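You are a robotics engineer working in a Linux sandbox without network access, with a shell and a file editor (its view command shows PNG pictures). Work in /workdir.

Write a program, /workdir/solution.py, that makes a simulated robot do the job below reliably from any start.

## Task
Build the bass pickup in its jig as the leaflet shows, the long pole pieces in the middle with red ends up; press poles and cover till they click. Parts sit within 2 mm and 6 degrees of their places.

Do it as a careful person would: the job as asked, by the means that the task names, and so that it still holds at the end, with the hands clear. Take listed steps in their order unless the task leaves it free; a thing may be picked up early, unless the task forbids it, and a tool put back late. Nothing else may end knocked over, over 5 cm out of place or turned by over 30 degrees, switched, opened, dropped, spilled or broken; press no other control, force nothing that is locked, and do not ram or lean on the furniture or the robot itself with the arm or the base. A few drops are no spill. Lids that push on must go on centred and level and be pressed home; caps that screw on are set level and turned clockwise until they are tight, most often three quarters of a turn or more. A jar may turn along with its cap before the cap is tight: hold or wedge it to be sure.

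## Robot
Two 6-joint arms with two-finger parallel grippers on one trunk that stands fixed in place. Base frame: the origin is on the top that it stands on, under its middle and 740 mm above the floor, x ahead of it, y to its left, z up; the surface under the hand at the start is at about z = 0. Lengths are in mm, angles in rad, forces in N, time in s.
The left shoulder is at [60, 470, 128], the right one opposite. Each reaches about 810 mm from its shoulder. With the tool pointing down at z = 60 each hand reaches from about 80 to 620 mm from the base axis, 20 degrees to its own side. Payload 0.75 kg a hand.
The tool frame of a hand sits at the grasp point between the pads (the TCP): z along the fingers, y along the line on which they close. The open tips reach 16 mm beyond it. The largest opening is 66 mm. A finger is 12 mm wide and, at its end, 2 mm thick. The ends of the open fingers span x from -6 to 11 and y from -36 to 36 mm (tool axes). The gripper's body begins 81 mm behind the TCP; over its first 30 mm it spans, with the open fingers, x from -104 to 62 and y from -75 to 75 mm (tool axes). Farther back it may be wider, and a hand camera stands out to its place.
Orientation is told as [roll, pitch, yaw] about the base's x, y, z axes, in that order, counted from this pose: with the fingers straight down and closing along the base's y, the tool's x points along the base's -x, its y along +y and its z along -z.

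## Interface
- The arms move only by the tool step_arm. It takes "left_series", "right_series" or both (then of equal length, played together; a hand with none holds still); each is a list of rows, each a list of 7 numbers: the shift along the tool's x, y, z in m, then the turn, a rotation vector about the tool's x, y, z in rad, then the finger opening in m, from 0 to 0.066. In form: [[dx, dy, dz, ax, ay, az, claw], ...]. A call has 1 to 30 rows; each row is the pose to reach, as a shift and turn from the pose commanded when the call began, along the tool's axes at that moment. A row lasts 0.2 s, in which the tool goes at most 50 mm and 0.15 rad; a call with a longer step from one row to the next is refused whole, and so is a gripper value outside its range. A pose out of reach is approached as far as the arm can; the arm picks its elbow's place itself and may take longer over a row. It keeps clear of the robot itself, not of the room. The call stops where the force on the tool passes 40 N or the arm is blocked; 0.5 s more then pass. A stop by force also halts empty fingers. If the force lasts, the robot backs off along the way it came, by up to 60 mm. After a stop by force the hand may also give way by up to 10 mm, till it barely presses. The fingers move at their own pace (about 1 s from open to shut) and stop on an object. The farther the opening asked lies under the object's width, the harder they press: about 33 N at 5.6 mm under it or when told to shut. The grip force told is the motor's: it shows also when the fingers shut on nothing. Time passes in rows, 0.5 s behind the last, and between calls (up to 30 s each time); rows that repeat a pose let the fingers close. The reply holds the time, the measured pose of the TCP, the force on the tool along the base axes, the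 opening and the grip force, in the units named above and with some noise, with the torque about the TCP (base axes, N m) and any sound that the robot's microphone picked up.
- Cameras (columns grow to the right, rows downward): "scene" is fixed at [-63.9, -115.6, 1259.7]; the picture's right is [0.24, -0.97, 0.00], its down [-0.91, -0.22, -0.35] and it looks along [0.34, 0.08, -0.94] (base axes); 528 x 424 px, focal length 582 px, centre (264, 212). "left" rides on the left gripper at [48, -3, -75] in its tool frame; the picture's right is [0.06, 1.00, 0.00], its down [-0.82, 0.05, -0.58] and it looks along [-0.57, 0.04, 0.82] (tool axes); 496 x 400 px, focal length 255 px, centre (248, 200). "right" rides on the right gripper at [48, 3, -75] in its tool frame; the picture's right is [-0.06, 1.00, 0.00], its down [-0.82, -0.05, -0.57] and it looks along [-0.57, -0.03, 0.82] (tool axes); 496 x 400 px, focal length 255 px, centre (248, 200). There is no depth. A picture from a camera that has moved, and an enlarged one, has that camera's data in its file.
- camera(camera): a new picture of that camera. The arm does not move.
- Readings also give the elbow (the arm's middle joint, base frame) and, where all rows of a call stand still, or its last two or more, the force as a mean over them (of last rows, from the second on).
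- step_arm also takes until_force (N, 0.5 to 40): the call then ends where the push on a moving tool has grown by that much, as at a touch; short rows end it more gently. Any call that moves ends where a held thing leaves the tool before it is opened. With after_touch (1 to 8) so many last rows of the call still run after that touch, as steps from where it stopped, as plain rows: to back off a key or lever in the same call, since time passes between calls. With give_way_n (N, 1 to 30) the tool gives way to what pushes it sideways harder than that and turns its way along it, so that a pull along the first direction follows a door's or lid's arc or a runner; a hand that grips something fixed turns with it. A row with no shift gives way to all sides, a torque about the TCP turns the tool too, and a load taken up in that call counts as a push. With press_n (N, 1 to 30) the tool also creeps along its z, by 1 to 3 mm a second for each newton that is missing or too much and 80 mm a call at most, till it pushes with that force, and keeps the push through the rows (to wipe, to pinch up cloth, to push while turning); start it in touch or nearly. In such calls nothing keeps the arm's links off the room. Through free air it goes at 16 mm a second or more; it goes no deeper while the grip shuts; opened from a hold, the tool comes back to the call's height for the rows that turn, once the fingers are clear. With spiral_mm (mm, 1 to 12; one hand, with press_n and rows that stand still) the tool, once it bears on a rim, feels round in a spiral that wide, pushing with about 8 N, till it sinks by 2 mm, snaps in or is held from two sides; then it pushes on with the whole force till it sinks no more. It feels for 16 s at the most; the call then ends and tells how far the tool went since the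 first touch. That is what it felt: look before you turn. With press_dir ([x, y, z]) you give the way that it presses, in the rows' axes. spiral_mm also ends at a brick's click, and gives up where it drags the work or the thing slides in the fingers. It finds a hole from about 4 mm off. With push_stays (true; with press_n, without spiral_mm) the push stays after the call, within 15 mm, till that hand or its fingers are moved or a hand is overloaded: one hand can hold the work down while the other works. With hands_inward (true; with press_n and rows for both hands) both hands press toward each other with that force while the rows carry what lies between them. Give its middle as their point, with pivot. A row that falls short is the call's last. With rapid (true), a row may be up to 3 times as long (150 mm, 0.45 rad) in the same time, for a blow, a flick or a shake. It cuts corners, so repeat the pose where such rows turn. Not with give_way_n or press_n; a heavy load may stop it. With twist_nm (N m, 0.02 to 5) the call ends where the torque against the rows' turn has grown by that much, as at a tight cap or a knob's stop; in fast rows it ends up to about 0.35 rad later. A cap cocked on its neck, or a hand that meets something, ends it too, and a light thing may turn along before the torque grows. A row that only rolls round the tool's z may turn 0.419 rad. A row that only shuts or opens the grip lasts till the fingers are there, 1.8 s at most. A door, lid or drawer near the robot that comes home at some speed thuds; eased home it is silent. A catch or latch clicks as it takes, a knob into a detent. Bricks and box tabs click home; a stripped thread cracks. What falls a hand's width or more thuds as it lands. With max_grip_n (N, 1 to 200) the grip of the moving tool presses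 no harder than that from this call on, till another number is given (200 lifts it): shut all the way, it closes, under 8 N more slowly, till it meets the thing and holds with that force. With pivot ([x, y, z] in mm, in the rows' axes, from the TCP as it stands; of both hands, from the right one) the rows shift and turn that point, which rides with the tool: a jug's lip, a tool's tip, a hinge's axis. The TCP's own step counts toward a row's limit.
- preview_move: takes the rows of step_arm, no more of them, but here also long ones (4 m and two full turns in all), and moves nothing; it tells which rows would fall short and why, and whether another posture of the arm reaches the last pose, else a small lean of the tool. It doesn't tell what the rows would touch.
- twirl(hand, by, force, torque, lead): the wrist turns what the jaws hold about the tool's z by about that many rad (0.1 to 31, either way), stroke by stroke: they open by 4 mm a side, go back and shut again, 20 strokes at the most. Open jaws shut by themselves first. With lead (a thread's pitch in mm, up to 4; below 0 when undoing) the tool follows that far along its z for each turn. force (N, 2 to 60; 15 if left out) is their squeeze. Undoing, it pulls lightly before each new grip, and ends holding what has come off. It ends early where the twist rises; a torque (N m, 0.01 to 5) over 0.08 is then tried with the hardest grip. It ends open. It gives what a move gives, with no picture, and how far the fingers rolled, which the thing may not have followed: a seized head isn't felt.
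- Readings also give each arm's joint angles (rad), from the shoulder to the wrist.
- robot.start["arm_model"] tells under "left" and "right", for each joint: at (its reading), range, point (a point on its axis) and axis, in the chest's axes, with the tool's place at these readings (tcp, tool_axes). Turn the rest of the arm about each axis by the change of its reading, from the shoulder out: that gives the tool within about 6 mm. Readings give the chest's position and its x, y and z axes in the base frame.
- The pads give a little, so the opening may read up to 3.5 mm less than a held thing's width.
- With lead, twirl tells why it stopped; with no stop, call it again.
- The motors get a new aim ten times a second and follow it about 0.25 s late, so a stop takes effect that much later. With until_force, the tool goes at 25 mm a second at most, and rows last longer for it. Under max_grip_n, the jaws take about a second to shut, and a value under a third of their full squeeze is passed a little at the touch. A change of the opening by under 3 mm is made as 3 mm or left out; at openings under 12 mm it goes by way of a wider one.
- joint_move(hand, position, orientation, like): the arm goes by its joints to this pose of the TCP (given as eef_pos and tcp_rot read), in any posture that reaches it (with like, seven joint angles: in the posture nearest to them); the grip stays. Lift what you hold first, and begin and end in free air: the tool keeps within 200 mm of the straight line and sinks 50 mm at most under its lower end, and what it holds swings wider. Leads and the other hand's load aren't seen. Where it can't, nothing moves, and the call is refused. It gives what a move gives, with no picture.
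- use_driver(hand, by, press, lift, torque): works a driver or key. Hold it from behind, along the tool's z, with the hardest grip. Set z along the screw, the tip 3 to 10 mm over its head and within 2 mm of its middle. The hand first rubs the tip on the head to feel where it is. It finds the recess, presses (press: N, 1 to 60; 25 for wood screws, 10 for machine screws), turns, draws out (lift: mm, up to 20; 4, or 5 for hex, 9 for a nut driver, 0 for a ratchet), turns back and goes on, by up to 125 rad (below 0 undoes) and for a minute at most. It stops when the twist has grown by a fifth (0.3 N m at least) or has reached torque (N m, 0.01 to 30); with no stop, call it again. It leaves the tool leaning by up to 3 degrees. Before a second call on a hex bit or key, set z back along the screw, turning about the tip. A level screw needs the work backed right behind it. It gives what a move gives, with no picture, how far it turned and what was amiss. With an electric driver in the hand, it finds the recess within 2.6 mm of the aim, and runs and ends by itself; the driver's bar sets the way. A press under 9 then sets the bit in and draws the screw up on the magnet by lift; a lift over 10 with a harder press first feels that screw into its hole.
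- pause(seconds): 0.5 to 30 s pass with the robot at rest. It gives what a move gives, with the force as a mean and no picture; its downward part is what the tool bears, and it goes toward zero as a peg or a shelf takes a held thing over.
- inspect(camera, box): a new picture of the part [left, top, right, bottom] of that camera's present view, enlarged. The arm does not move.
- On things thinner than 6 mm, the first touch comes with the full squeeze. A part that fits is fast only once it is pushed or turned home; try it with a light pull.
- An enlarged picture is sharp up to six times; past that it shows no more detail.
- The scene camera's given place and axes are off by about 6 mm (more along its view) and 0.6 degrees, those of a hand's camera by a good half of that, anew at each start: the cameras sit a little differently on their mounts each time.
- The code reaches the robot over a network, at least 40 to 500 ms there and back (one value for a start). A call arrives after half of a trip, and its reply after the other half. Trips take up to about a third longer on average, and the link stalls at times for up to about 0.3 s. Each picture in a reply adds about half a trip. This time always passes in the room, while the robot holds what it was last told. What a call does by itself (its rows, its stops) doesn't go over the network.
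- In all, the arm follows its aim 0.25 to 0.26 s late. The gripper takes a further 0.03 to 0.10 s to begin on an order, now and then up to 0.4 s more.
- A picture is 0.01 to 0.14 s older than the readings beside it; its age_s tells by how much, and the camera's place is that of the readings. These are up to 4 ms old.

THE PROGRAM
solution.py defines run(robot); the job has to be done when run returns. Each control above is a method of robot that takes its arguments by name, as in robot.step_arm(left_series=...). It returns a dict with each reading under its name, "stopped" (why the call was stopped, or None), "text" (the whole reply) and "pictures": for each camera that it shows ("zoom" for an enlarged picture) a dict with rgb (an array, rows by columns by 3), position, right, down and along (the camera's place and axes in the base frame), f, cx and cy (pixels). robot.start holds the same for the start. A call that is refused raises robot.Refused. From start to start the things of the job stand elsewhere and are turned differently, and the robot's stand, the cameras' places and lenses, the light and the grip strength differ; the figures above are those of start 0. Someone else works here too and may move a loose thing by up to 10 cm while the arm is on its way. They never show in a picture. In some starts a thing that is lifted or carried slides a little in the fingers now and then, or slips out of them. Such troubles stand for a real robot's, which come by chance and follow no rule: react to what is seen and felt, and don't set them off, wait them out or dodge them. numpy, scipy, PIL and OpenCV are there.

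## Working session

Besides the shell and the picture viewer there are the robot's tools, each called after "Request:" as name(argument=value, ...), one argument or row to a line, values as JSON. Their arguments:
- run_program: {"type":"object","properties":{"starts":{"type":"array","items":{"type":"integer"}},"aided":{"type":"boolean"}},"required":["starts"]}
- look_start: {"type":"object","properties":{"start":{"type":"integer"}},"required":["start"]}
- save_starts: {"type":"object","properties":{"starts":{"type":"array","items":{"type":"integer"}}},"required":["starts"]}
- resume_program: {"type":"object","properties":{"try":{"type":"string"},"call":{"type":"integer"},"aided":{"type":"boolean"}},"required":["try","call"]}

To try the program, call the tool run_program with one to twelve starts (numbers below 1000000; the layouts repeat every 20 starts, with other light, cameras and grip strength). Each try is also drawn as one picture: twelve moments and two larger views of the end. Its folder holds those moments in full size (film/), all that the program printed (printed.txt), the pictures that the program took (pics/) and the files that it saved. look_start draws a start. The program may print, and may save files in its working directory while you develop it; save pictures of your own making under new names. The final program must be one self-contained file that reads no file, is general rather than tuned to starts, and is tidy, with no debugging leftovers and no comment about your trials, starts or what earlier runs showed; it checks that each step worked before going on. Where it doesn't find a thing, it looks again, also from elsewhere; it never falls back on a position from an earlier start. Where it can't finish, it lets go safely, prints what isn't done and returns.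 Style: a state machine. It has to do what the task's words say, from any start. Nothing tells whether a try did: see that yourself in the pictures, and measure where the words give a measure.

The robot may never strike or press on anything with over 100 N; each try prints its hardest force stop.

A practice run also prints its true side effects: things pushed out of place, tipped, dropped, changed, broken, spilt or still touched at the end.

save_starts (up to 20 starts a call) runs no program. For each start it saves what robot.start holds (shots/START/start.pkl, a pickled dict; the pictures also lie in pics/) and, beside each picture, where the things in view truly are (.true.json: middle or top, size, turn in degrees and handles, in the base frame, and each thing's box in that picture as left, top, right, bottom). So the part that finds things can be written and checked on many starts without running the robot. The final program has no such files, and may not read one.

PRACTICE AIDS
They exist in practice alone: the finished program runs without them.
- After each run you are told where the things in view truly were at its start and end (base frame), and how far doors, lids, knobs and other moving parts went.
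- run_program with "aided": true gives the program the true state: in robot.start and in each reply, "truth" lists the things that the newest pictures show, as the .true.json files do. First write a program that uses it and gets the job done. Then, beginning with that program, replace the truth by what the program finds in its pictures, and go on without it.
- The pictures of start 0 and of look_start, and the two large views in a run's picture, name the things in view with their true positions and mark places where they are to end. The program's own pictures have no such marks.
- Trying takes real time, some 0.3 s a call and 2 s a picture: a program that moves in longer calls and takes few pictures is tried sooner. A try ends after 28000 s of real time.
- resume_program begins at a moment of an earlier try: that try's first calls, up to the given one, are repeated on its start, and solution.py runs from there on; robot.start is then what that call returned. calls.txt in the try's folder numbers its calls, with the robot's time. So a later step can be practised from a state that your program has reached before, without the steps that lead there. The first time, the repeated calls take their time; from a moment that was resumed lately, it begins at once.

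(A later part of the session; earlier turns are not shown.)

```bash
cd /workdir && sed -n 870,1300p solution.py
```

```text
    """An arm's kinematics, from the model that the robot gives."""

    def __init__(self, start, side):
        model = start["arm_model"][side]
        chest = Pose(orthonormal(np.array(start["chest axes"]).T), start["chest position"])
        self.used = [i for i, axis in enumerate(model["axis"]) if np.linalg.norm(axis) > 0.5]
        self.home = np.array(model["at"])[self.used]
        self.range = np.array(model["range"])[self.used]
        self.points = chest(np.array(model["point"])[self.used])
        self.axes = unit(np.array(model["axis"])[self.used]) @ chest.R.T
        self.tool = chest @ Pose(orthonormal(np.array(model["tool_axes"]).T), model["tcp"])

    def forward(self, q):
        pose, axes, points = Pose(), [], []
        turns = Rotation.from_rotvec(self.axes * (q - self.home)[:, None]).as_matrix()
        for axis, point, R in zip(self.axes, self.points, turns):
            axes.append(pose.R @ axis)
            points.append(pose(point))
            pose = pose @ Pose(R, point - R @ point)
        pose = pose @ self.tool
        return pose, np.vstack([np.cross(axes, pose.p - np.array(points)).T, np.transpose(axes)])

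    def inverse(self, goal, q):
        """Joint angles for a pose, sought from q on, and whether they meet it."""
        q, weights = np.array(q, float), np.array([1, 1, 1, 200, 200, 200.0])
        for _ in range(60):
            pose, J = self.forward(q)
            miss = np.r_[goal.p - pose.p, turn_of(goal.R @ pose.R.T)] * weights
            if np.linalg.norm(miss) < 1e-3:
                return q, True
            J = J * weights[:, None]
            step = np.linalg.solve(J.T @ J + 4 * np.eye(6), J.T @ miss)
            q += step * min(1, 0.35 / np.abs(step).max())
        return q, False

    def allows(self, q, margin):
        """Whether the joints are that far from their ends, and the elbow well bent."""
        inside = np.abs(q - self.range.mean(1)) < np.ptp(self.range, axis=1) / 2 - margin
        return bool(inside.all() and q[2] > BENT_ELBOW + margin)

    def follows(self, path, q):
        for pose in path:
            q, met = self.inverse(pose, q)
            if not met or not self.allows(q, 0.02):
                return False
        return True

    def by_joints(self, first, last):
        """The poses on the way from one posture to another, a row apart."""
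        count = int(np.abs(last - first).sum() / 0.065) + 1
        return [self.forward(q)[0] for q in np.linspace(first, last, count + 1)[1:]]


class Way:
    """The path on which a point of the tool comes down to its place at a goal pose.

    The last stretch follows axis.  Above it the path slants, which keeps the joints
    turning one way, out of their play.
    """

    def __init__(self, hand, goal, point, axis=UP, straight=0.0):
        self.goal, self.point, self.straight = goal, point, straight
        self.axis, self.out = axis / axis[2], hand.outward(goal(point))
        self.slant = 0.2 * self.out + 0.1 * np.cross(UP, self.out)

    def at(self, height):
        return self.goal(self.point) + height * self.axis + max(height - self.straight, 0) * self.slant


class Hand:
    """An arm with its camera.  pose is where the tool truly is, as far as is known."""

    def __init__(self, robot, side):
        self.robot, self.side = robot, side
        self.chain = Chain(robot.start, side)
        self.shoulder = self.chain.points[0]
        self.lens = robot.start["pictures"][side]
        self.mount = self.chain.tool.inverse() @ given_pose(self.lens)
        self.offsets, self.base, self.fixed_at = np.zeros(6), np.zeros(3), np.zeros(6)
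        self.doubt = np.diag([0.04] * 6 + [15.0, 15.0, 4.0]) ** 2
        self.opening, self.lean = OPEN, 0.0
        self.clicks = 0
        self.adrift = False
        self.take(robot.start)
        self.command = Pose(DOWN_POSE, self.reading.p)

    # Readings

    def ask(self, control, **arguments):
        """Calls the robot, listening for clicks."""
        reply = control(**arguments)
        self.clicks += bool(re.search(r"heard:.*(snap|click)", reply["text"]))
        return reply

    def take(self, reply):
        self.reply, self.tool_from_camera = reply, None
        self.gap = reply[self.side + "_finger_gap"]
        self.force = np.array(reply[self.side + "_ft_force"])
        self.q = np.array(reply[self.side + "_joint angles"])[self.chain.used]
        axes = Rotation.from_euler("xyz", reply[self.side + "_tcp_rot"]).as_matrix()
        self.read(Pose(axes @ DOWN_POSE, reply[self.side + "_eef_pos"]))

    def read(self, reading):
        self.reading = reading
        self.q = self.chain.inverse(reading, self.q)[0]
        self.pose = self.chain.forward(self.q + self.offsets)[0].shifted(self.base)

    def correct(self, pose):
        """Takes this as the tool's true pose.

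        A Kalman filter puts the difference down to the joints' offsets and the arm's base.
        """
        self.doubt += (np.linalg.norm(self.q - self.fixed_at) + 0.3) * np.diag([0.002] * 6 + [1.0] * 3) ** 2
        self.fixed_at = self.q.copy()
        for _ in range(3):
            H = np.hstack([self.chain.forward(self.q + self.offsets)[1], np.eye(6, 3)])
            gain = self.doubt @ H.T @ np.linalg.inv(H @ self.doubt @ H.T)
            change = gain @ np.r_[pose.p - self.pose.p, turn_of(pose.R @ self.pose.R.T)]
            self.offsets, self.base = self.offsets + change[:6], self.base + change[6:]
            self.read(self.reading)
        self.doubt -= gain @ H @ self.doubt

    # Reach

    def outward(self, point):
        return unit((point - self.shoulder) * [1, 1, 0])

    def swing(self, pose):
        """The tool's yaw, counted on from straight out of the shoulder."""
        out = heading(self.outward(pose.p))
        return out + wrap(heading(np.cross(pose.R[:, 1], UP)) - out)

    def solve(self, goal):
        """The true joint angles at a goal, or None where it is out of reach."""
        round_by = heading(self.outward(goal.p)) - heading(self.outward(self.chain.tool.p))
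        seed = np.array([self.chain.home[0], 0.4, 1.2, 0.0, 1.2, self.chain.home[5]])
        seed[0] += round_by * np.sign(self.chain.axes[0, 2])
        seed[5] += (self.swing(goal) - round_by) * np.sign(self.chain.axes[5, 2])
        q, met = self.chain.inverse(goal.shifted(-self.base), seed)
        return q if met and self.chain.allows(q - self.offsets, 0.08) else None

    def reaches(self, goal, above=75.0, axis=UP):
        """Whether it can come down to a goal from that high along an axis."""
        out = self.outward(goal.p)
        return all(self.solve(goal.shifted((5 + 0.2 * z) * out + z * axis)) is not None for z in (0, above))

    # Moves

    def play(self, path):
        """Commands a list of poses, one a row.  Tells whether it ran to its end."""
        back = self.command.inverse()
        rows = [[float(x) for x in (*back(pose.p) / 1000, *turn_of(back.R @ pose.R).round(7),
                                    self.opening / 1000)] for pose in path]
        self.take(self.ask(self.robot.step_arm, **{self.side + "_series": rows}))
        self.command = path[-1]
        off = self.command.inverse() @ self.reading
        if (self.reply["stopped"] or "out of reach" in self.reply["text"]
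                or np.linalg.norm(off.p) > 60 or np.linalg.norm(turn_of(off.R)) > 0.14):
            self.command, self.adrift = self.reading, True
            return False
        return True

    def anchor(self):
        """Commands a pose outright, a little higher and nearer: after a stop the last one isn't known."""
        aim = self.reading.shifted(15 * UP - 15 * self.outward(self.reading.p))
        angles = Rotation.from_matrix(aim.R @ DOWN_POSE).as_euler("xyz")
        try:
            self.take(self.ask(self.robot.joint_move, hand=self.side, position=aim.p.tolist(),
                               orientation=angles.tolist(), like=list(self.reply[self.side + "_joint angles"])))
        except self.robot.Refused:
            return
        self.command, self.adrift = aim, False

    def straight(self, end, step=30.0):
        start = self.command
        yaw = (self.swing(end) - self.swing(start)) * UP
        tilt, shift = turn_of(end.R @ (turn(yaw) @ start.R).T), end.p - start.p
        angle = np.linalg.norm(yaw) + np.linalg.norm(tilt)
        count = int(np.ceil(max(np.linalg.norm(shift) / step, angle / 0.14, 1)))
        return [Pose(turn(s * tilt) @ turn(s * yaw) @ start.R, start.p + s * shift)
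                for s in np.arange(1, count + 1) / count]

    def travel(self, path):
        return all(self.play(path[k:k + 30]) for k in range(0, len(path), 30))

    def shift(self, by, step=30.0):
        return self.travel(self.straight(self.command.shifted(by), step))

    def go(self, goal, rest=0):
        """Moves to within a centimetre or so of a true pose: straight, or else by the joints."""
        if self.adrift and self.pose.p[2] > 80:
            self.anchor()
        q = self.solve(goal)
        if q is None:
            aim = Pose(self.reading.R @ self.pose.R.T @ goal.R, goal.p + self.reading.p - self.pose.p)
        else:
            aim = self.chain.forward(q - self.offsets)[0]
        path = self.straight(aim.shifted(SAG * UP))
        if q is not None and not self.chain.follows(path, self.q):
            path = self.chain.by_joints(self.chain.inverse(self.command, self.q)[0], q - self.offsets)
        return self.travel(path + path[-1:] * rest)

    def grip(self, opening):
        self.opening = opening
        self.play([self.command] * 2)

    def miss(self, way):
        """How far the point is beside its way, and how high on it."""
        height = (self.pose(way.point) - way.at(0))[2]
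        return self.pose(way.point) - way.at(height), height

    def askew(self, way):
        return np.linalg.norm(turn_of(way.goal.R @ self.pose.R.T))

    def hover(self, way, height):
        """Comes to about that height on a way, from well above, so that the descent is steady."""
        self.go(way.goal.shifted(way.at(height + 46) - way.at(0)))
        self.lower(way, height + 12, 11.0)
        self.lower(way, height + 1, 4.5)

    def lower(self, way, height, step=2.5, firm=np.inf):
        """Steers down a way to that height in short steps.  Tells whether it got there.

        It gives up where the tool stays farther behind its command than it does in free
        air or, near the way's end, meets more than firm newtons.
        """
        for _ in range(60):
            aside, above = self.miss(way)
            if above < height + 0.2 * step:
                return True
            most_lag = FREE_LAG if self.force[2] > FREE_FORCE else 1.5 * FREE_LAG
            if self.reading.p[2] - self.command.p[2] > most_lag or (above < 4 and self.force[2] > firm):
                break
            drop = min(step, above - height + 0.3)
            move = way.at(above - drop) - way.at(above) - STEERING * aside
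            twist = np.eye(3)
            if above > 14 and self.askew(way) > 0.012:
                twist = turn(STEERING * turn_of(way.goal.R @ self.pose.R.T))
            arm = self.pose.R @ way.point
            aim = Pose(twist @ self.command.R, self.command.p + move + arm - twist @ arm)
            if not self.travel(self.straight(aim)):
                break
        return False

    def push(self, point, posture, newtons):
        """Presses about that much harder, straight down at a point of the tool.

        The shoulder does the work; the other joints are kept to the posture, so that
        the point doesn't skate.
        """
        force = -newtons * UP
        torque = self.chain.forward(self.q)[1].T @ np.r_[force, np.cross(self.reading.R @ point, force)]
        aims = self.chain.inverse(self.command, self.q)[0] + torque / STIFFNESS
        shoulder = max(aims[1], self.q[1] + SHOULDER_PLAY)
        aims += STEERING * (posture - self.q)
        aims[1] = shoulder
        return self.travel(self.straight(self.chain.forward(aims)[0]))

    def lift(self, height, straight=0.0):
        """Takes up the joints' play and raises the tool, the first stretch dead straight."""
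        start = self.pose.p.copy()
        self.travel(self.straight(self.chain.forward(self.q - RISING)[0]))
        for _ in range(int(straight)):
            moved = self.pose.p - start
            if moved[2] > straight:
                break
            self.shift(3 * UP - 0.7 * moved * [1, 1, 0])
        self.shift((start + height * UP - self.pose.p) * [0.7, 0.7, 1], step=15)

    # Pictures

    def look(self, point=None, zoom=1.0):
        """A picture, enlarged round a point if one is given."""
        if point is None:
            picture = self.ask(self.robot.camera, camera=self.side)["pictures"][self.side]
        else:
            camera = View(self.lens, self.pose @ self.mount)
            size = np.round(camera.size / zoom)
            corner = np.round(np.clip(camera.project(point) - size / 2, 0, camera.size - size))
            frame = [int(x) for x in (*corner, *(corner + size))]
            picture = self.ask(self.robot.inspect, camera=self.side, box=frame)["pictures"]["zoom"]
        # The pictures' places don't quite agree with the readings, so only their changes are used.
        self.tool_from_camera = self.tool_from_camera or given_pose(picture).inverse() @ self.reading
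        self.read(given_pose(picture) @ self.tool_from_camera)
        view = View(picture, self.pose @ self.mount)
        for finger in finger_bodies(self.gap):
            view.hide(self.pose(finger))
        return view

    def face(self, point, distance, yaw=None, lean=-0.15):
        """Goes where the camera has the point in its free view, leaning as little as it can."""
        yaw = heading(self.outward(point)) if yaw is None else yaw
        for lean in np.arange(lean, 0.9, 0.07):
            axes = tool_axes(yaw, lean)
            goal = Pose(axes, point - axes @ (self.mount.p + distance * FREE_VIEW))
            if self.reaches(goal, 10):
                return self.go(goal, rest=2)
        return False

    def find_own_camera(self):
        """Sets the camera's place on the hand from how it sees the open fingertips."""
        view = self.look(self.pose(TIP), 2).unmasked()
        view.pose = self.mount
        error, met = camera_error(view, self.gap)
        if met > 0.75:
            self.mount = error @ self.mount
        return met > 0.75


class Trouble(Exception):
    """A step can't be done."""


def by_ends(held):
    return abs(held.R[1, 2]) > 0.7


def lean_of(held):
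    """The lean of the tool at which a held thing stands upright.  One held by its ends counts as lying."""
    return np.pi / 2 if by_ends(held) else float(np.arctan2(-held.R[0, 2], -held.R[2, 2]))


def can_stand(lean):
    """Whether a thing held at that lean can be set down so nearly upright that it stays up."""
    return LEANS[0] - 0.12 < lean < LEANS[1] + 0.12


def tool_at(axes, tip):
    return Pose(axes, tip - axes @ TIP)


def finger_points(opening):
    """Points on the outer and inner faces of the fingers' ends, in the tool's axes."""
    outer, corner, _, far, root = FINGER
    front, back = np.linspace(corner, outer, 4), np.linspace(far + [0, 1.6, 0], root + [0, 6, 0], 4)
    face = np.vstack([front, back, (front + back) / 2])
    points = np.vstack([face, face * [1, 0, 1]]) + [0, opening / 2, 0]
    return np.vstack([points, points * [1, -1, 1]])


class Job:
    """The assembly as a state machine: each state is a method that gives the next one."""

    def __init__(self, robot):
        self.left, self.right = Hand(robot, "left"), Hand(robot, "right")
        self.hand = self.left
        self.board = None
        self.built, self.tries = [], {}
        self.part = self.place = self.first_spot = None
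        self.found = self.hold = self.held = None
        self.spurned, self.dropped, self.jammed = [], False, False
        self.clicks = self.firm_presses = 0

    def attempt(self, what, limit):
        """Counts a try at something for this part; gives the number of earlier ones."""
        key = (what, len(self.built))
        self.tries[key] = self.tries.get(key, 0) + 1
        if self.tries[key] > limit:
            raise Trouble(f"too many tries to {what}")
        return self.tries[key] - 1

    # The hands

    def rise(self, z):
        hand = self.hand
        if hand.pose.p[2] < z - 15:
            hand.go(hand.pose.shifted((z - hand.pose.p[2] + 8) * UP - 8 * hand.outward(hand.pose.p)))

    def park(self):
        side = np.sign(self.hand.shoulder[1])
        self.rise(150)
        self.hand.opening = OPEN
        self.hand.go(Pose(tool_axes(-side * 0.3), [290, side * 330, 240]))

    def use(self, hand):
        """Makes this the hand at work and takes the other out of its way."""
        if hand is not self.hand:
            self.park()
        self.hand = hand
        return hand

    def inward(self, hand):
        """The yaw at which a hand works over the jig: across it from its own side."""
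        return self.board.yaw - np.sign(hand.shoulder[1]) * np.pi / 2

    def has_part(self):
        return self.held is not None and self.hand.gap > 4

    def release(self, clearance):
        self.held = None
        self.hand.grip(min(self.hand.gap + 1.2 + 2 * clearance, OPEN))
        self.hand.lift(45, straight=6)

    # Seeing

    def landmarks(self, eye):
        """The edges that the baseplate shows to an eye, if that is near and high enough."""
        filled = [place[:2] for _, place in self.built]
        edges = plate_edges(eye, [hole for hole in HOLES if hole not in filled])
        clear = eye[2] - PLATE_Z > 0.5 * np.hypot(*eye[:2])
        return edges if clear else [(edge[:0], colour) for edge, colour in edges]

    def look(self, point=None, zoom=1.0, placed=False):
        """A view in which the parts in the jig and in the hand are marked as hiding things."""
        view = self.hand.look(point, zoom)
        for part, place in self.built + [(self.part, self.place)] * placed:
            view.hide(self.board(part.body + place))
        if self.held is not None:
            view.hide((self.hand.pose @ self.held)(self.part.body))
        return view

    def lock(self, view):
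        """Corrects the hand's pose, and the view's, by the baseplate and the mat.  Tells whether it could."""
        hand = self.hand
        pose = track_board(view, self.board, self.landmarks)
        if pose is not None:
            hand.correct(self.board @ pose.inverse() @ hand.pose)
            view.pose = hand.pose @ hand.mount
        return pose is not None

    def sight_board(self, around, anew):
        """Seeks the baseplate from several places and ties the hand to it; anew sets the board's frame."""
        hand = self.hand
        for aside in ([0, 0, 0], [-70, 70, 0], [-70, -70, 0], [50, -90, 0], [50, 90, 0]):
            hand.face(around + aside, 270)
            view = hand.look()
            pose = find_board(view, around, self.landmarks)
            if pose is not None:
                if anew:
                    arm = turn(pose.yaw * UP) @ pose.inverse()(hand.pose.p)
                    self.board = level(pose.yaw, (hand.pose.p - arm) * [1, 1, 0])
```

```bash
cd /workdir && sed -n 1300,1740p solution.py
```

```text
                    self.board = level(pose.yaw, (hand.pose.p - arm) * [1, 1, 0])
                hand.correct(self.board @ pose.inverse() @ hand.pose)
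                return True
        return False

    def settle_in(self, hand, around):
        """Ties a hand and its camera to the board, and finds how it has to lean over the jig."""
        self.use(hand)
        side = np.sign(hand.shoulder[1])
        for aside in ([-30, 120, 0], [40, 170, 0], [-80, 200, 0]):
            hand.face(around + np.multiply(aside, [1, side, 1]), 220, lean=0.0)
            if hand.find_own_camera():
                break
        else:
            raise Trouble(f"the {hand.side} camera doesn't show its fingers")
        if not self.sight_board(around, self.board is None):
            raise Trouble("the baseplate isn't in sight")
        for spot, distance in (([0, 0], 190), ([-50, 50], 200), ([0, 90], 200), ([60, 110], 200)):
            hand.face(self.board([spot[0], side * spot[1], MAT_Z]), distance)
            self.lock(self.look())
        self.set_lean(hand)

    def set_lean(self, hand):
        for hand.lean in np.arange(0.3, 0.9, 0.02):
            axes = tool_axes(self.inward(hand), hand.lean - 0.05)
            if all(hand.reaches(Pose(axes, self.board([*hole, 60]))) for hole in HOLES):
                return

    def sight_found(self):
        """The pose of the part that the hand hovers over, or None where it is gone."""
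        part = self.part
        if self.jammed:
            self.lock(self.look(placed=True))
            return self.found
        if isinstance(part, Pole) and not on_end(self.found):
            self.lock(self.look())
        for zoom in (part.zoom, part.zoom * 0.4 + 0.6):
            pose = part.near(self.hand.look(self.found(0.7 * part.top), zoom), self.found)
            if pose is not None and not self.is_built(pose):
                return pose
        return None

    def sight_held(self):
        """Finds how the part sits in the fingers.  Tells whether it could."""
        hand, part = self.hand, self.part
        if abs(hand.gap + 1.2 - part.width) > 2.8:
            return False
        for zoom, rock in ((part.zoom, 0.2), (part.zoom * 0.6 + 0.4, 0.6)):
            view = hand.look((hand.pose @ self.held)(part.top / 2), zoom)
            pose = part.in_hand(view, hand.pose @ self.held, hand.pose.R[:, 1], rock)
            if pose is not None:
                held = hand.pose.inverse() @ pose
                self.held = held
                return True
        return False

    def sight_placed(self):
        """How high the part stands over its place, or None where it isn't there."""
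        hand, part, home = self.hand, self.part, self.board @ Pose(p=self.place)
        for distance in (0, 170):
            if distance:
                hand.face(home(part.top), distance, self.inward(hand), 0.3)
            self.lock(self.look(placed=True))
            pose = part.in_place(hand.look(home(part.top), part.zoom), home)
            if pose is not None:
                off = home.inverse()(pose(part.top)) - part.top
                if np.hypot(*off[:2]) < 2:
                    return off[2]
        return None

    def is_free(self, pose):
        """Whether bare mat shows all round the place where the part would rest at a pose."""
        middle = pose(self.part.top / 2) * [1, 1, 0] + MAT_Z * UP
        past = np.cross(UP, self.hand.outward(middle)) * isinstance(self.part, Slab)
        self.hand.face(middle + 150 * past, 230 + 70 * np.linalg.norm(past))
        view = self.look()
        self.lock(view)
        image, seen, places = view.from_above(middle, (70, 70), 0.5)
        local = pose.inverse()(places) - self.part.top / 2
        around = np.all(np.abs(local) < np.r_[self.part.half, self.part.height / 2] + [18, 18, 12], -1)
        return np.mean(blueness(image[around & seen]) > 0.12) > 0.95 if np.mean(seen[around]) > 0.5 else False

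    # Planning

    def room(self, tool, opening):
        """How much room the open fingers and the palm have at a pose."""
        tool = self.board.inverse() @ tool
        blocks = [*BLOCKS, *((place[:2], part.half, place[2] + part.height) for part, place in self.built)]
        fingers, palm = tool(finger_points(opening)), tool(PALM)
        gaps = [np.maximum(beside(block, points), 3 * (points[:, 2] - block[2])).min()
                for block in blocks for points in (fingers, palm)]
        return min(*gaps, np.min(LEAFLET[0] + LEAFLET[1] * palm[:, 2] - palm[:, 0]) / 3 + 2)

    def way_home(self, hand, held, aim=(0, 0)):
        """The way on which a held part comes down to where it first meets its place."""
        lean = lean_of(held)
        axes = tool_axes(self.inward(hand), lean)
        if isinstance(self.part, Slab):
            reverse = (axes @ held.R)[:, 0] @ self.board.R[:, 0] < 0
            axes = turn((self.board.yaw + np.pi * reverse) * UP) @ held.R.T
        elif hand.lean - 0.12 < lean < hand.lean - 0.05:
            axes = tool_axes(self.inward(hand), hand.lean - 0.05)
        aside = [aim[0], aim[1] * np.sign(hand.shoulder[1]), self.part.stroke]
        return Way(hand, Pose(axes, self.board(np.add(self.place, aside)) - axes @ held.p), held.p)

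    def regrips(self, hand, held):
        """How often the part, held like this, has to be set down before it can go in its place."""
        tip, lean = held.inverse()(TIP), lean_of(held)
        if isinstance(self.part, Pole):
            sound = 9.0 < tip[2] < self.part.height - 2 and np.hypot(*tip[:2]) < 6 and 0.15 < lean
        else:
            sound = 2.0 < tip[2] < self.part.height - 1.5 and abs(tip[1]) < 36 and -0.3 < lean
        if sound and lean < 0.8 and hand.reaches(self.way_home(hand, held).goal, 65):
            return 0
        return 1 if can_stand(lean) else 2

    def holds_to_try(self, hand, found):
        """Poses of the tool in the found part's frame, each with its cost."""
        part, holds = self.part, []
        if isinstance(part, Slab):
            for yaw, lean, along, less in product((1, -1), (0, 0.15, 0.3, hand.lean, 0.62), (0, 19, -19), (0, 3)):
                tool = tool_at(tool_axes(yaw * np.pi / 2, lean), part.top + [0, along, less - part.bite])
                holds.append((8 * lean + abs(along) / 8 + less, tool))
        elif on_end(found):
            leans = (hand.lean, 0.7, 0.0) if found.tilt < UPRIGHT else (1.0, 0.7, -0.5)
            for swing, lean in product(np.arange(-3, 5) * np.pi / 4, leans):
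                tip = found(part.top / 2) + POLE_GRIP * UP - part.top / 2
                tool = tool_at(tool_axes(self.inward(hand) + swing, lean), tip)
                cost = 2 * abs(swing) + 20 * abs(lean - leans[0]) + 8 * (hand is self.right)
                holds.append((cost, found.inverse() @ tool))
        else:
            for yaw, lean, along in product((0, np.pi), (-0.54, -0.25, 0, 0.25, 0.5), (0.5, 0.3, 0.7, 0.15, 0.85)):
                tip = found(along * part.top) + (1.5 + 4.5 * abs(np.sin(lean)) - POLE_R) * UP
                tool = tool_at(tool_axes(heading(found.R[:, 2]) + yaw, lean), tip)
                holds.append((3 * abs(lean) + 20 * abs(along - 0.5), found.inverse() @ tool))
            for yaw, lean, aside in product((1, -1), (0, 0.3), (0, 2.5, -2.5)):
                axes = tool_axes(heading(found.R[:, 2]) + yaw * np.pi / 2, lean)
                tool = tool_at(axes, found(part.top / 2) + aside * axes[:, 0] + (2 + 4.5 * lean - POLE_R) * UP)
                holds.append((20 + abs(aside), found.inverse() @ tool))
        return holds

    def best_hold(self, found, most=2):
        """The hand, hold and opening that suit a part lying so, with that many regrips at most, or None."""
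        part, choices = self.part, []
        for hand in (self.left, self.right):
            for cost, hold in self.holds_to_try(hand, found):
                tool = found @ hold
                cost += abs(hand.swing(tool) - heading(hand.outward(tool.p))) / 2
                cost += 15 * sum(np.abs(hold(FINGER) - other(FINGER)).max() < 3 for other in self.spurned)
                cost += 8 * sum(abs(hold.R[:, 1] @ other.R[:, 1]) > 0.9 for other in self.spurned)
                span = part.height if by_ends(hold.inverse()) else part.width
                openings = np.minimum(span + 2 * np.array(part.clearances), OPEN)
                rooms = np.array([self.room(tool, opening) for opening in openings])
                cramps = 3 * np.maximum(3 - rooms, 0) + 8 * np.maximum(1 - rooms, 0) + [0, 2, 4]
                choices.append((cost + cramps.min(), hand, hold, openings[np.argmin(cramps)]))
        best, least, axis = None, np.inf, found.R[:, 2] if isinstance(part, Slab) else UP
        for cost, hand, hold, opening in sorted(choices, key=lambda choice: choice[0]):
            if cost >= least:
                break
            regrips = self.regrips(hand, hold.inverse())
            if regrips <= most and cost + 14 * regrips < least and hand.reaches(found @ hold, 60, axis):
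                best, least = (hand, hold, opening), cost + 14 * regrips
        return best

    def can_rest(self, tool, regrips):
        """Whether the held part can be let go at a pose of the tool, and taken again well enough."""
        return (self.room(tool.shifted(1.5 * UP), self.hand.gap + 9) > 2 and self.hand.reaches(tool)
                and self.best_hold(self.at_rest(tool @ self.held), regrips) is not None)

    def resting_place(self):
        """A pose of the tool that rests the held part where it came from or in the yard, or None."""
        hand, held, lean = self.hand, self.held, lean_of(self.held)
        back = self.found @ held.inverse()
        if isinstance(self.part, Slab) and self.found.p[2] < JIG_Z - 4 and self.can_rest(back, 0):
            return back
        upright = can_stand(lean)
        lean = np.clip(lean if upright else wrap(lean - np.pi / 2, np.pi), *LEANS)
        for spot in sorted(YARD, key=lambda spot: np.linalg.norm(self.board([*spot, 0]) - hand.shoulder)):
            for swing in np.array([0, 1, -1, 2, -2, 3, -3, 4]) * np.pi / 4:
                axes = tool_axes(self.inward(hand) + swing, lean)
                body, fingers = held(self.part.body) @ axes.T, finger_points(hand.gap) @ axes.T
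                lowest = min(body[:, 2].min(), fingers[:, 2].min())
                tool = Pose(axes, self.board([*spot, MAT_Z]) - [*body.mean(0)[:2], lowest])
                if self.can_rest(tool, 1 - upright):
                    if self.is_free(tool @ held):
                        return tool
                    break
        return None

    def at_rest(self, pose):
        """The pose that the part settles in when it is let go at that one."""
        if isinstance(self.part, Slab):
            return level(pose.yaw, pose.p)
        if pose.tilt < 0.8:
            return Pose(p=[*pose.p[:2], MAT_Z])
        return self.part.laid(np.r_[pose(self.part.top / 2)[:2], MAT_Z + POLE_R], unit(pose.R[:, 2] * [1, 1, 0]))

    def way_to(self, pose):
        if isinstance(self.part, Slab):
            return Way(self.hand, pose @ self.hold, TIP, pose.R[:, 2], self.part.bite)
        return Way(self.hand, pose @ self.hold, TIP, UP, 0.0 if on_end(pose) else 8.0)

    # Feeling

    def feel_in(self, aim, firm):
        """Lowers the held part into its place.  Tells whether it is far enough in to be let go."""
        hand, part = self.hand, self.part
        way = self.way_home(hand, self.held, aim)
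        hand.lower(way, 2.5)
        aside = hand.miss(way)[0]
        if np.linalg.norm(aside) > 1.5:
            return False
        hand.lower(way, 0.0, 1.5, firm)
        way = self.way_home(hand, self.held, np.subtract(aim, AIMS[0]))
        hand.lower(way, -part.entry[1], 1.5, firm)
        depth = -hand.miss(way)[1]
        if depth < part.entry[0] or isinstance(part, Slab):
            return depth >= part.entry[0]
        view = hand.look((hand.pose @ self.held)(part.top), part.zoom)
        pose = part.in_hand(view, hand.pose @ self.held, hand.pose.R[:, 1], lowest=10.0)
        if pose is None:
            return depth > 2.7
        off = pose(part.top) - self.board(self.place + part.top)
        return max(off[2], np.hypot(*off[:2])) < 2.6

    def bear_down(self, way, limit):
        """Presses in steps till a click is heard or the force reaches a limit.  Tells whether it did."""
        hand, posture = self.hand, self.hand.q.copy()
        for _ in range(30):
            aside, above = hand.miss(way)
            if hand.clicks > self.clicks or np.linalg.norm(aside) > 3.5 or above < -4:
                break
            if hand.force[2] > limit or not hand.push(way.point, posture, 3.0):
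                return True
        return False

    # States

    def locate(self):
        self.settle_in(self.right, np.array([340.0, -50.0, PLATE_Z]))
        self.settle_in(self.left, self.board(PLATE_Z * UP))
        return self.next_part

    def relocate(self):
        """The board isn't where it was."""
        self.attempt("find the board again", 3)
        if self.sight_board(self.board(PLATE_Z * UP), True):
            self.set_lean(self.left)
            self.set_lean(self.right)
        return self.find if self.held is None else self.carry

    def next_part(self):
        if len(self.built) == len(PLAN):
            return None
        self.part, self.place = PLAN[len(self.built)]
        self.first_spot, self.spurned, self.dropped = self.part.usual_spot, [], False
        return self.find

    def find(self):
        """Looks for the part, at its likeliest spot first."""
        self.attempt(f"find a {self.part.name}", 10)
        part, first = self.part, self.first_spot
        self.hand.opening = OPEN
        self.rise(110)
        for spot in sorted(SURVEY, key=lambda spot: np.hypot(*np.subtract(spot, first))) * 2:
            hand = self.use(self.left if spot[1] > (-50 if isinstance(part, Pole) else 100) else self.right)
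            point = self.board([*spot, MAT_Z])
            if isinstance(part, Pole):
                hand.face(point, 240, self.inward(hand) + 0.4 * np.sign(hand.shoulder[1]))
            else:
                hand.face(point, 330, self.board.yaw)
            view = self.look()
            self.lock(view)
            may_lie_on_top = self.dropped and isinstance(part, Slab)
            for sighting in part.sightings(view.unmasked() if may_lie_on_top else view, self.board, point):
                self.found = part.close_up(hand, self.board, sighting)
                if self.found is not None and not self.is_built(self.found):
                    return self.choose_hold
        raise Trouble(f"no {part.name} is in sight")

    def is_built(self, pose):
        offs = [np.abs(self.board.inverse()(pose.p) - place) for part, place in self.built if part is self.part]
        return any(np.all(off < np.r_[self.part.half, 5] + 3) for off in offs)

    def choose_hold(self):
        choice = self.best_hold(self.found)
        if choice is None:
            raise Trouble(f"the {self.part.name} is out of reach")
        hand, self.hold, opening = choice
        self.use(hand).opening = opening
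        return self.take

    def take(self):
        self.attempt(f"take a {self.part.name}", 16)
        hand, part = self.hand, self.part
        way = self.way_to(self.found)
        hand.hover(way, 32)
        if np.linalg.norm(hand.miss(way)[0]) > 15:
            self.spurned.append(self.hold)
            return self.choose_hold
        pose = self.sight_found()
        if pose is None:
            self.first_spot = self.board.inverse()(self.found.p)[:2]
            return self.find
        turned_over = pose.R[:, 2] @ self.found.R[:, 2] < 0.7
        self.found, way = pose, self.way_to(pose)
        if turned_over:
            return self.choose_hold
        if np.linalg.norm(hand.miss(way)[0]) > 6 or hand.askew(way) > 0.08:
            return self.take
        if not hand.lower(way, 0.3, 3.5, 12.0) and hand.miss(way)[1] > 2.5:
            self.spurned.append(self.hold)
            hand.lift(50, straight=6)
            return self.choose_hold
        hand.grip(0.0)
        middle = hand.pose.inverse()(pose(part.top / 2)) * [1, 0, 1]
        self.held = Pose(self.hold.R.T, middle - self.hold.R.T @ part.top / 2)
        hand.lift(58, straight=part.stroke if self.jammed else 11)
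        self.clicks, self.firm_presses, self.jammed = hand.clicks, 0, False
        return self.carry if self.sight_held() else self.set_down

    def carry(self):
        self.attempt(f"carry a {self.part.name}", 24)
        hand = self.hand
        if self.regrips(hand, self.held):
            return self.set_down
        hand.hover(self.way_home(hand, self.held), 27 if isinstance(self.part, Pole) else 22)
        locked = self.lock(self.look())
        if not self.sight_held():
            return self.set_down
        if not locked:
            return self.relocate if self.attempt("see the jig", 9) % 3 == 2 else self.carry
        way = self.way_home(hand, self.held)
        aside, above = hand.miss(way)
        return self.insert if np.linalg.norm(aside) < 4.5 and above > 16 and hand.askew(way) < 0.05 else self.carry

    def insert(self):
        hand, part = self.hand, self.part
        missed = self.attempt(f"put a {part.name} in", 14)
        is_pole = isinstance(part, Pole)
        hand.lower(self.way_home(hand, self.held), 15 if is_pole else 11)
        self.lock(self.look(self.board([*self.place[:2], PLATE_Z]), 2 if is_pole else 1))
        if not self.sight_held():
            return self.set_down
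        self.clicks, self.firm_presses = hand.clicks, 0
        aim = np.subtract(AIMS[missed % len(AIMS)], (0, 0 if is_pole else 0.3))
        if self.feel_in(aim, 10.5 if is_pole and missed < 3 else 13.0):
            self.release(2.6 if part is COIL else 5.0)
            return self.check
        hand.lift(28, straight=max(-hand.miss(self.way_home(hand, self.held))[1], 0))
        return self.carry if self.sight_held() else self.set_down

    def check(self):
        """Looks at the part's place.  A part that isn't there, or is jammed, is taken anew."""
        part = self.part
        rise = self.sight_placed()
        self.jammed = rise is not None and rise >= SEATED and isinstance(part, Slab) and self.firm_presses >= 3
        if self.jammed:
            self.found = self.board @ Pose(p=self.place + rise * UP)
            return self.choose_hold
        if rise is None:
            self.first_spot, self.dropped = (0, 0), True
            return self.find
        clicked = self.hand.clicks > self.clicks
        if rise < SEATED and (clicked or part is COIL or self.firm_presses >= 2):
            if not clicked and part is not COIL:
                print(f"A {part.name} is down and was pressed firmly, but no click was heard.")
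            self.built.append((part, self.place))
            return self.next_part
        return self.press

    def press(self):
        part = self.part
        self.attempt(f"press a {part.name} home", 8)
        heard = self.hand.clicks - self.clicks
        hand = self.use(self.right if isinstance(part, Slab) else self.hand)
        self.clicks = hand.clicks - heard
        spot = self.board(self.place + part.top)
        upright = isinstance(part, Slab) and hand.reaches(tool_at(tool_axes(self.inward(hand)), spot), 50)
        axes = tool_axes(self.inward(hand), 0.0 if upright else hand.lean)
        point = TIP if upright else FINGER[2] * [1, 0, 1]
        way = Way(hand, Pose(axes, spot - axes @ point), point)
        hand.opening = {COIL: 14.0, COVER: 44.0}.get(part, 0.0)
        hand.hover(way, 22)
        self.lock(self.look(placed=True))
        hand.lower(way, 2.0, 2.5)
        eased = hand.command
        self.firm_presses += self.bear_down(way, 12 if part is COIL else 33)
        hand.travel(hand.straight(eased, 12))
        hand.lift(45)
        return self.check

    def set_down(self):
        """Rests the part to take it anew.  If it has slipped out, it may have fallen into its place."""
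        hand, part = self.hand, self.part
        self.rise(100)
        if not self.has_part():
            self.held, hand.opening = None, OPEN
            return self.check
        self.attempt(f"set a {part.name} down", 8)
        tool = self.resting_place()
        if tool is None:
            raise Trouble(f"there is no room to set the {part.name} down")
        if not self.rest(tool):
            return self.set_down
        return self.choose_hold

    def rest(self, tool):
        """Lowers the held part onto the mat and lets go.  Tells whether it was still held."""
        hand, part = self.hand, self.part
        middle = self.held(part.top / 2)
        hand.hover(Way(hand, tool, middle), 30)
        self.lock(self.look())
        if not self.has_part():
            return False
        hand.lower(Way(hand, tool, middle), 5.0)
        hand.lower(Way(hand, tool, middle, straight=4.0), -3.0, 1.5, 8.5)
        self.found = self.at_rest(hand.pose @ self.held)
        self.spurned = []
        self.release(4.0)
        return True

    def wind_up(self):
        """Lets go of what is still held, on the mat, and takes the hands away."""
        if self.has_part():
            self.rise(100)
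            axes = tool_axes(self.inward(self.hand), np.clip(lean_of(self.held), 0.0, 0.7))
            self.rest(tool_at(axes, self.board([-80, 100 * np.sign(self.hand.shoulder[1]), MAT_Z + 10])))
        self.park()


def run(robot):
    job = Job(robot)
    state = job.locate
    try:
        while state is not None:
            state = state()
    except (Trouble, robot.Refused, ValueError) as trouble:
        left = ", ".join(part.name for part, _ in PLAN[len(job.built):])
        print(f"Stopped: {trouble}.  Not done: {left}.")
    job.wind_up()
```

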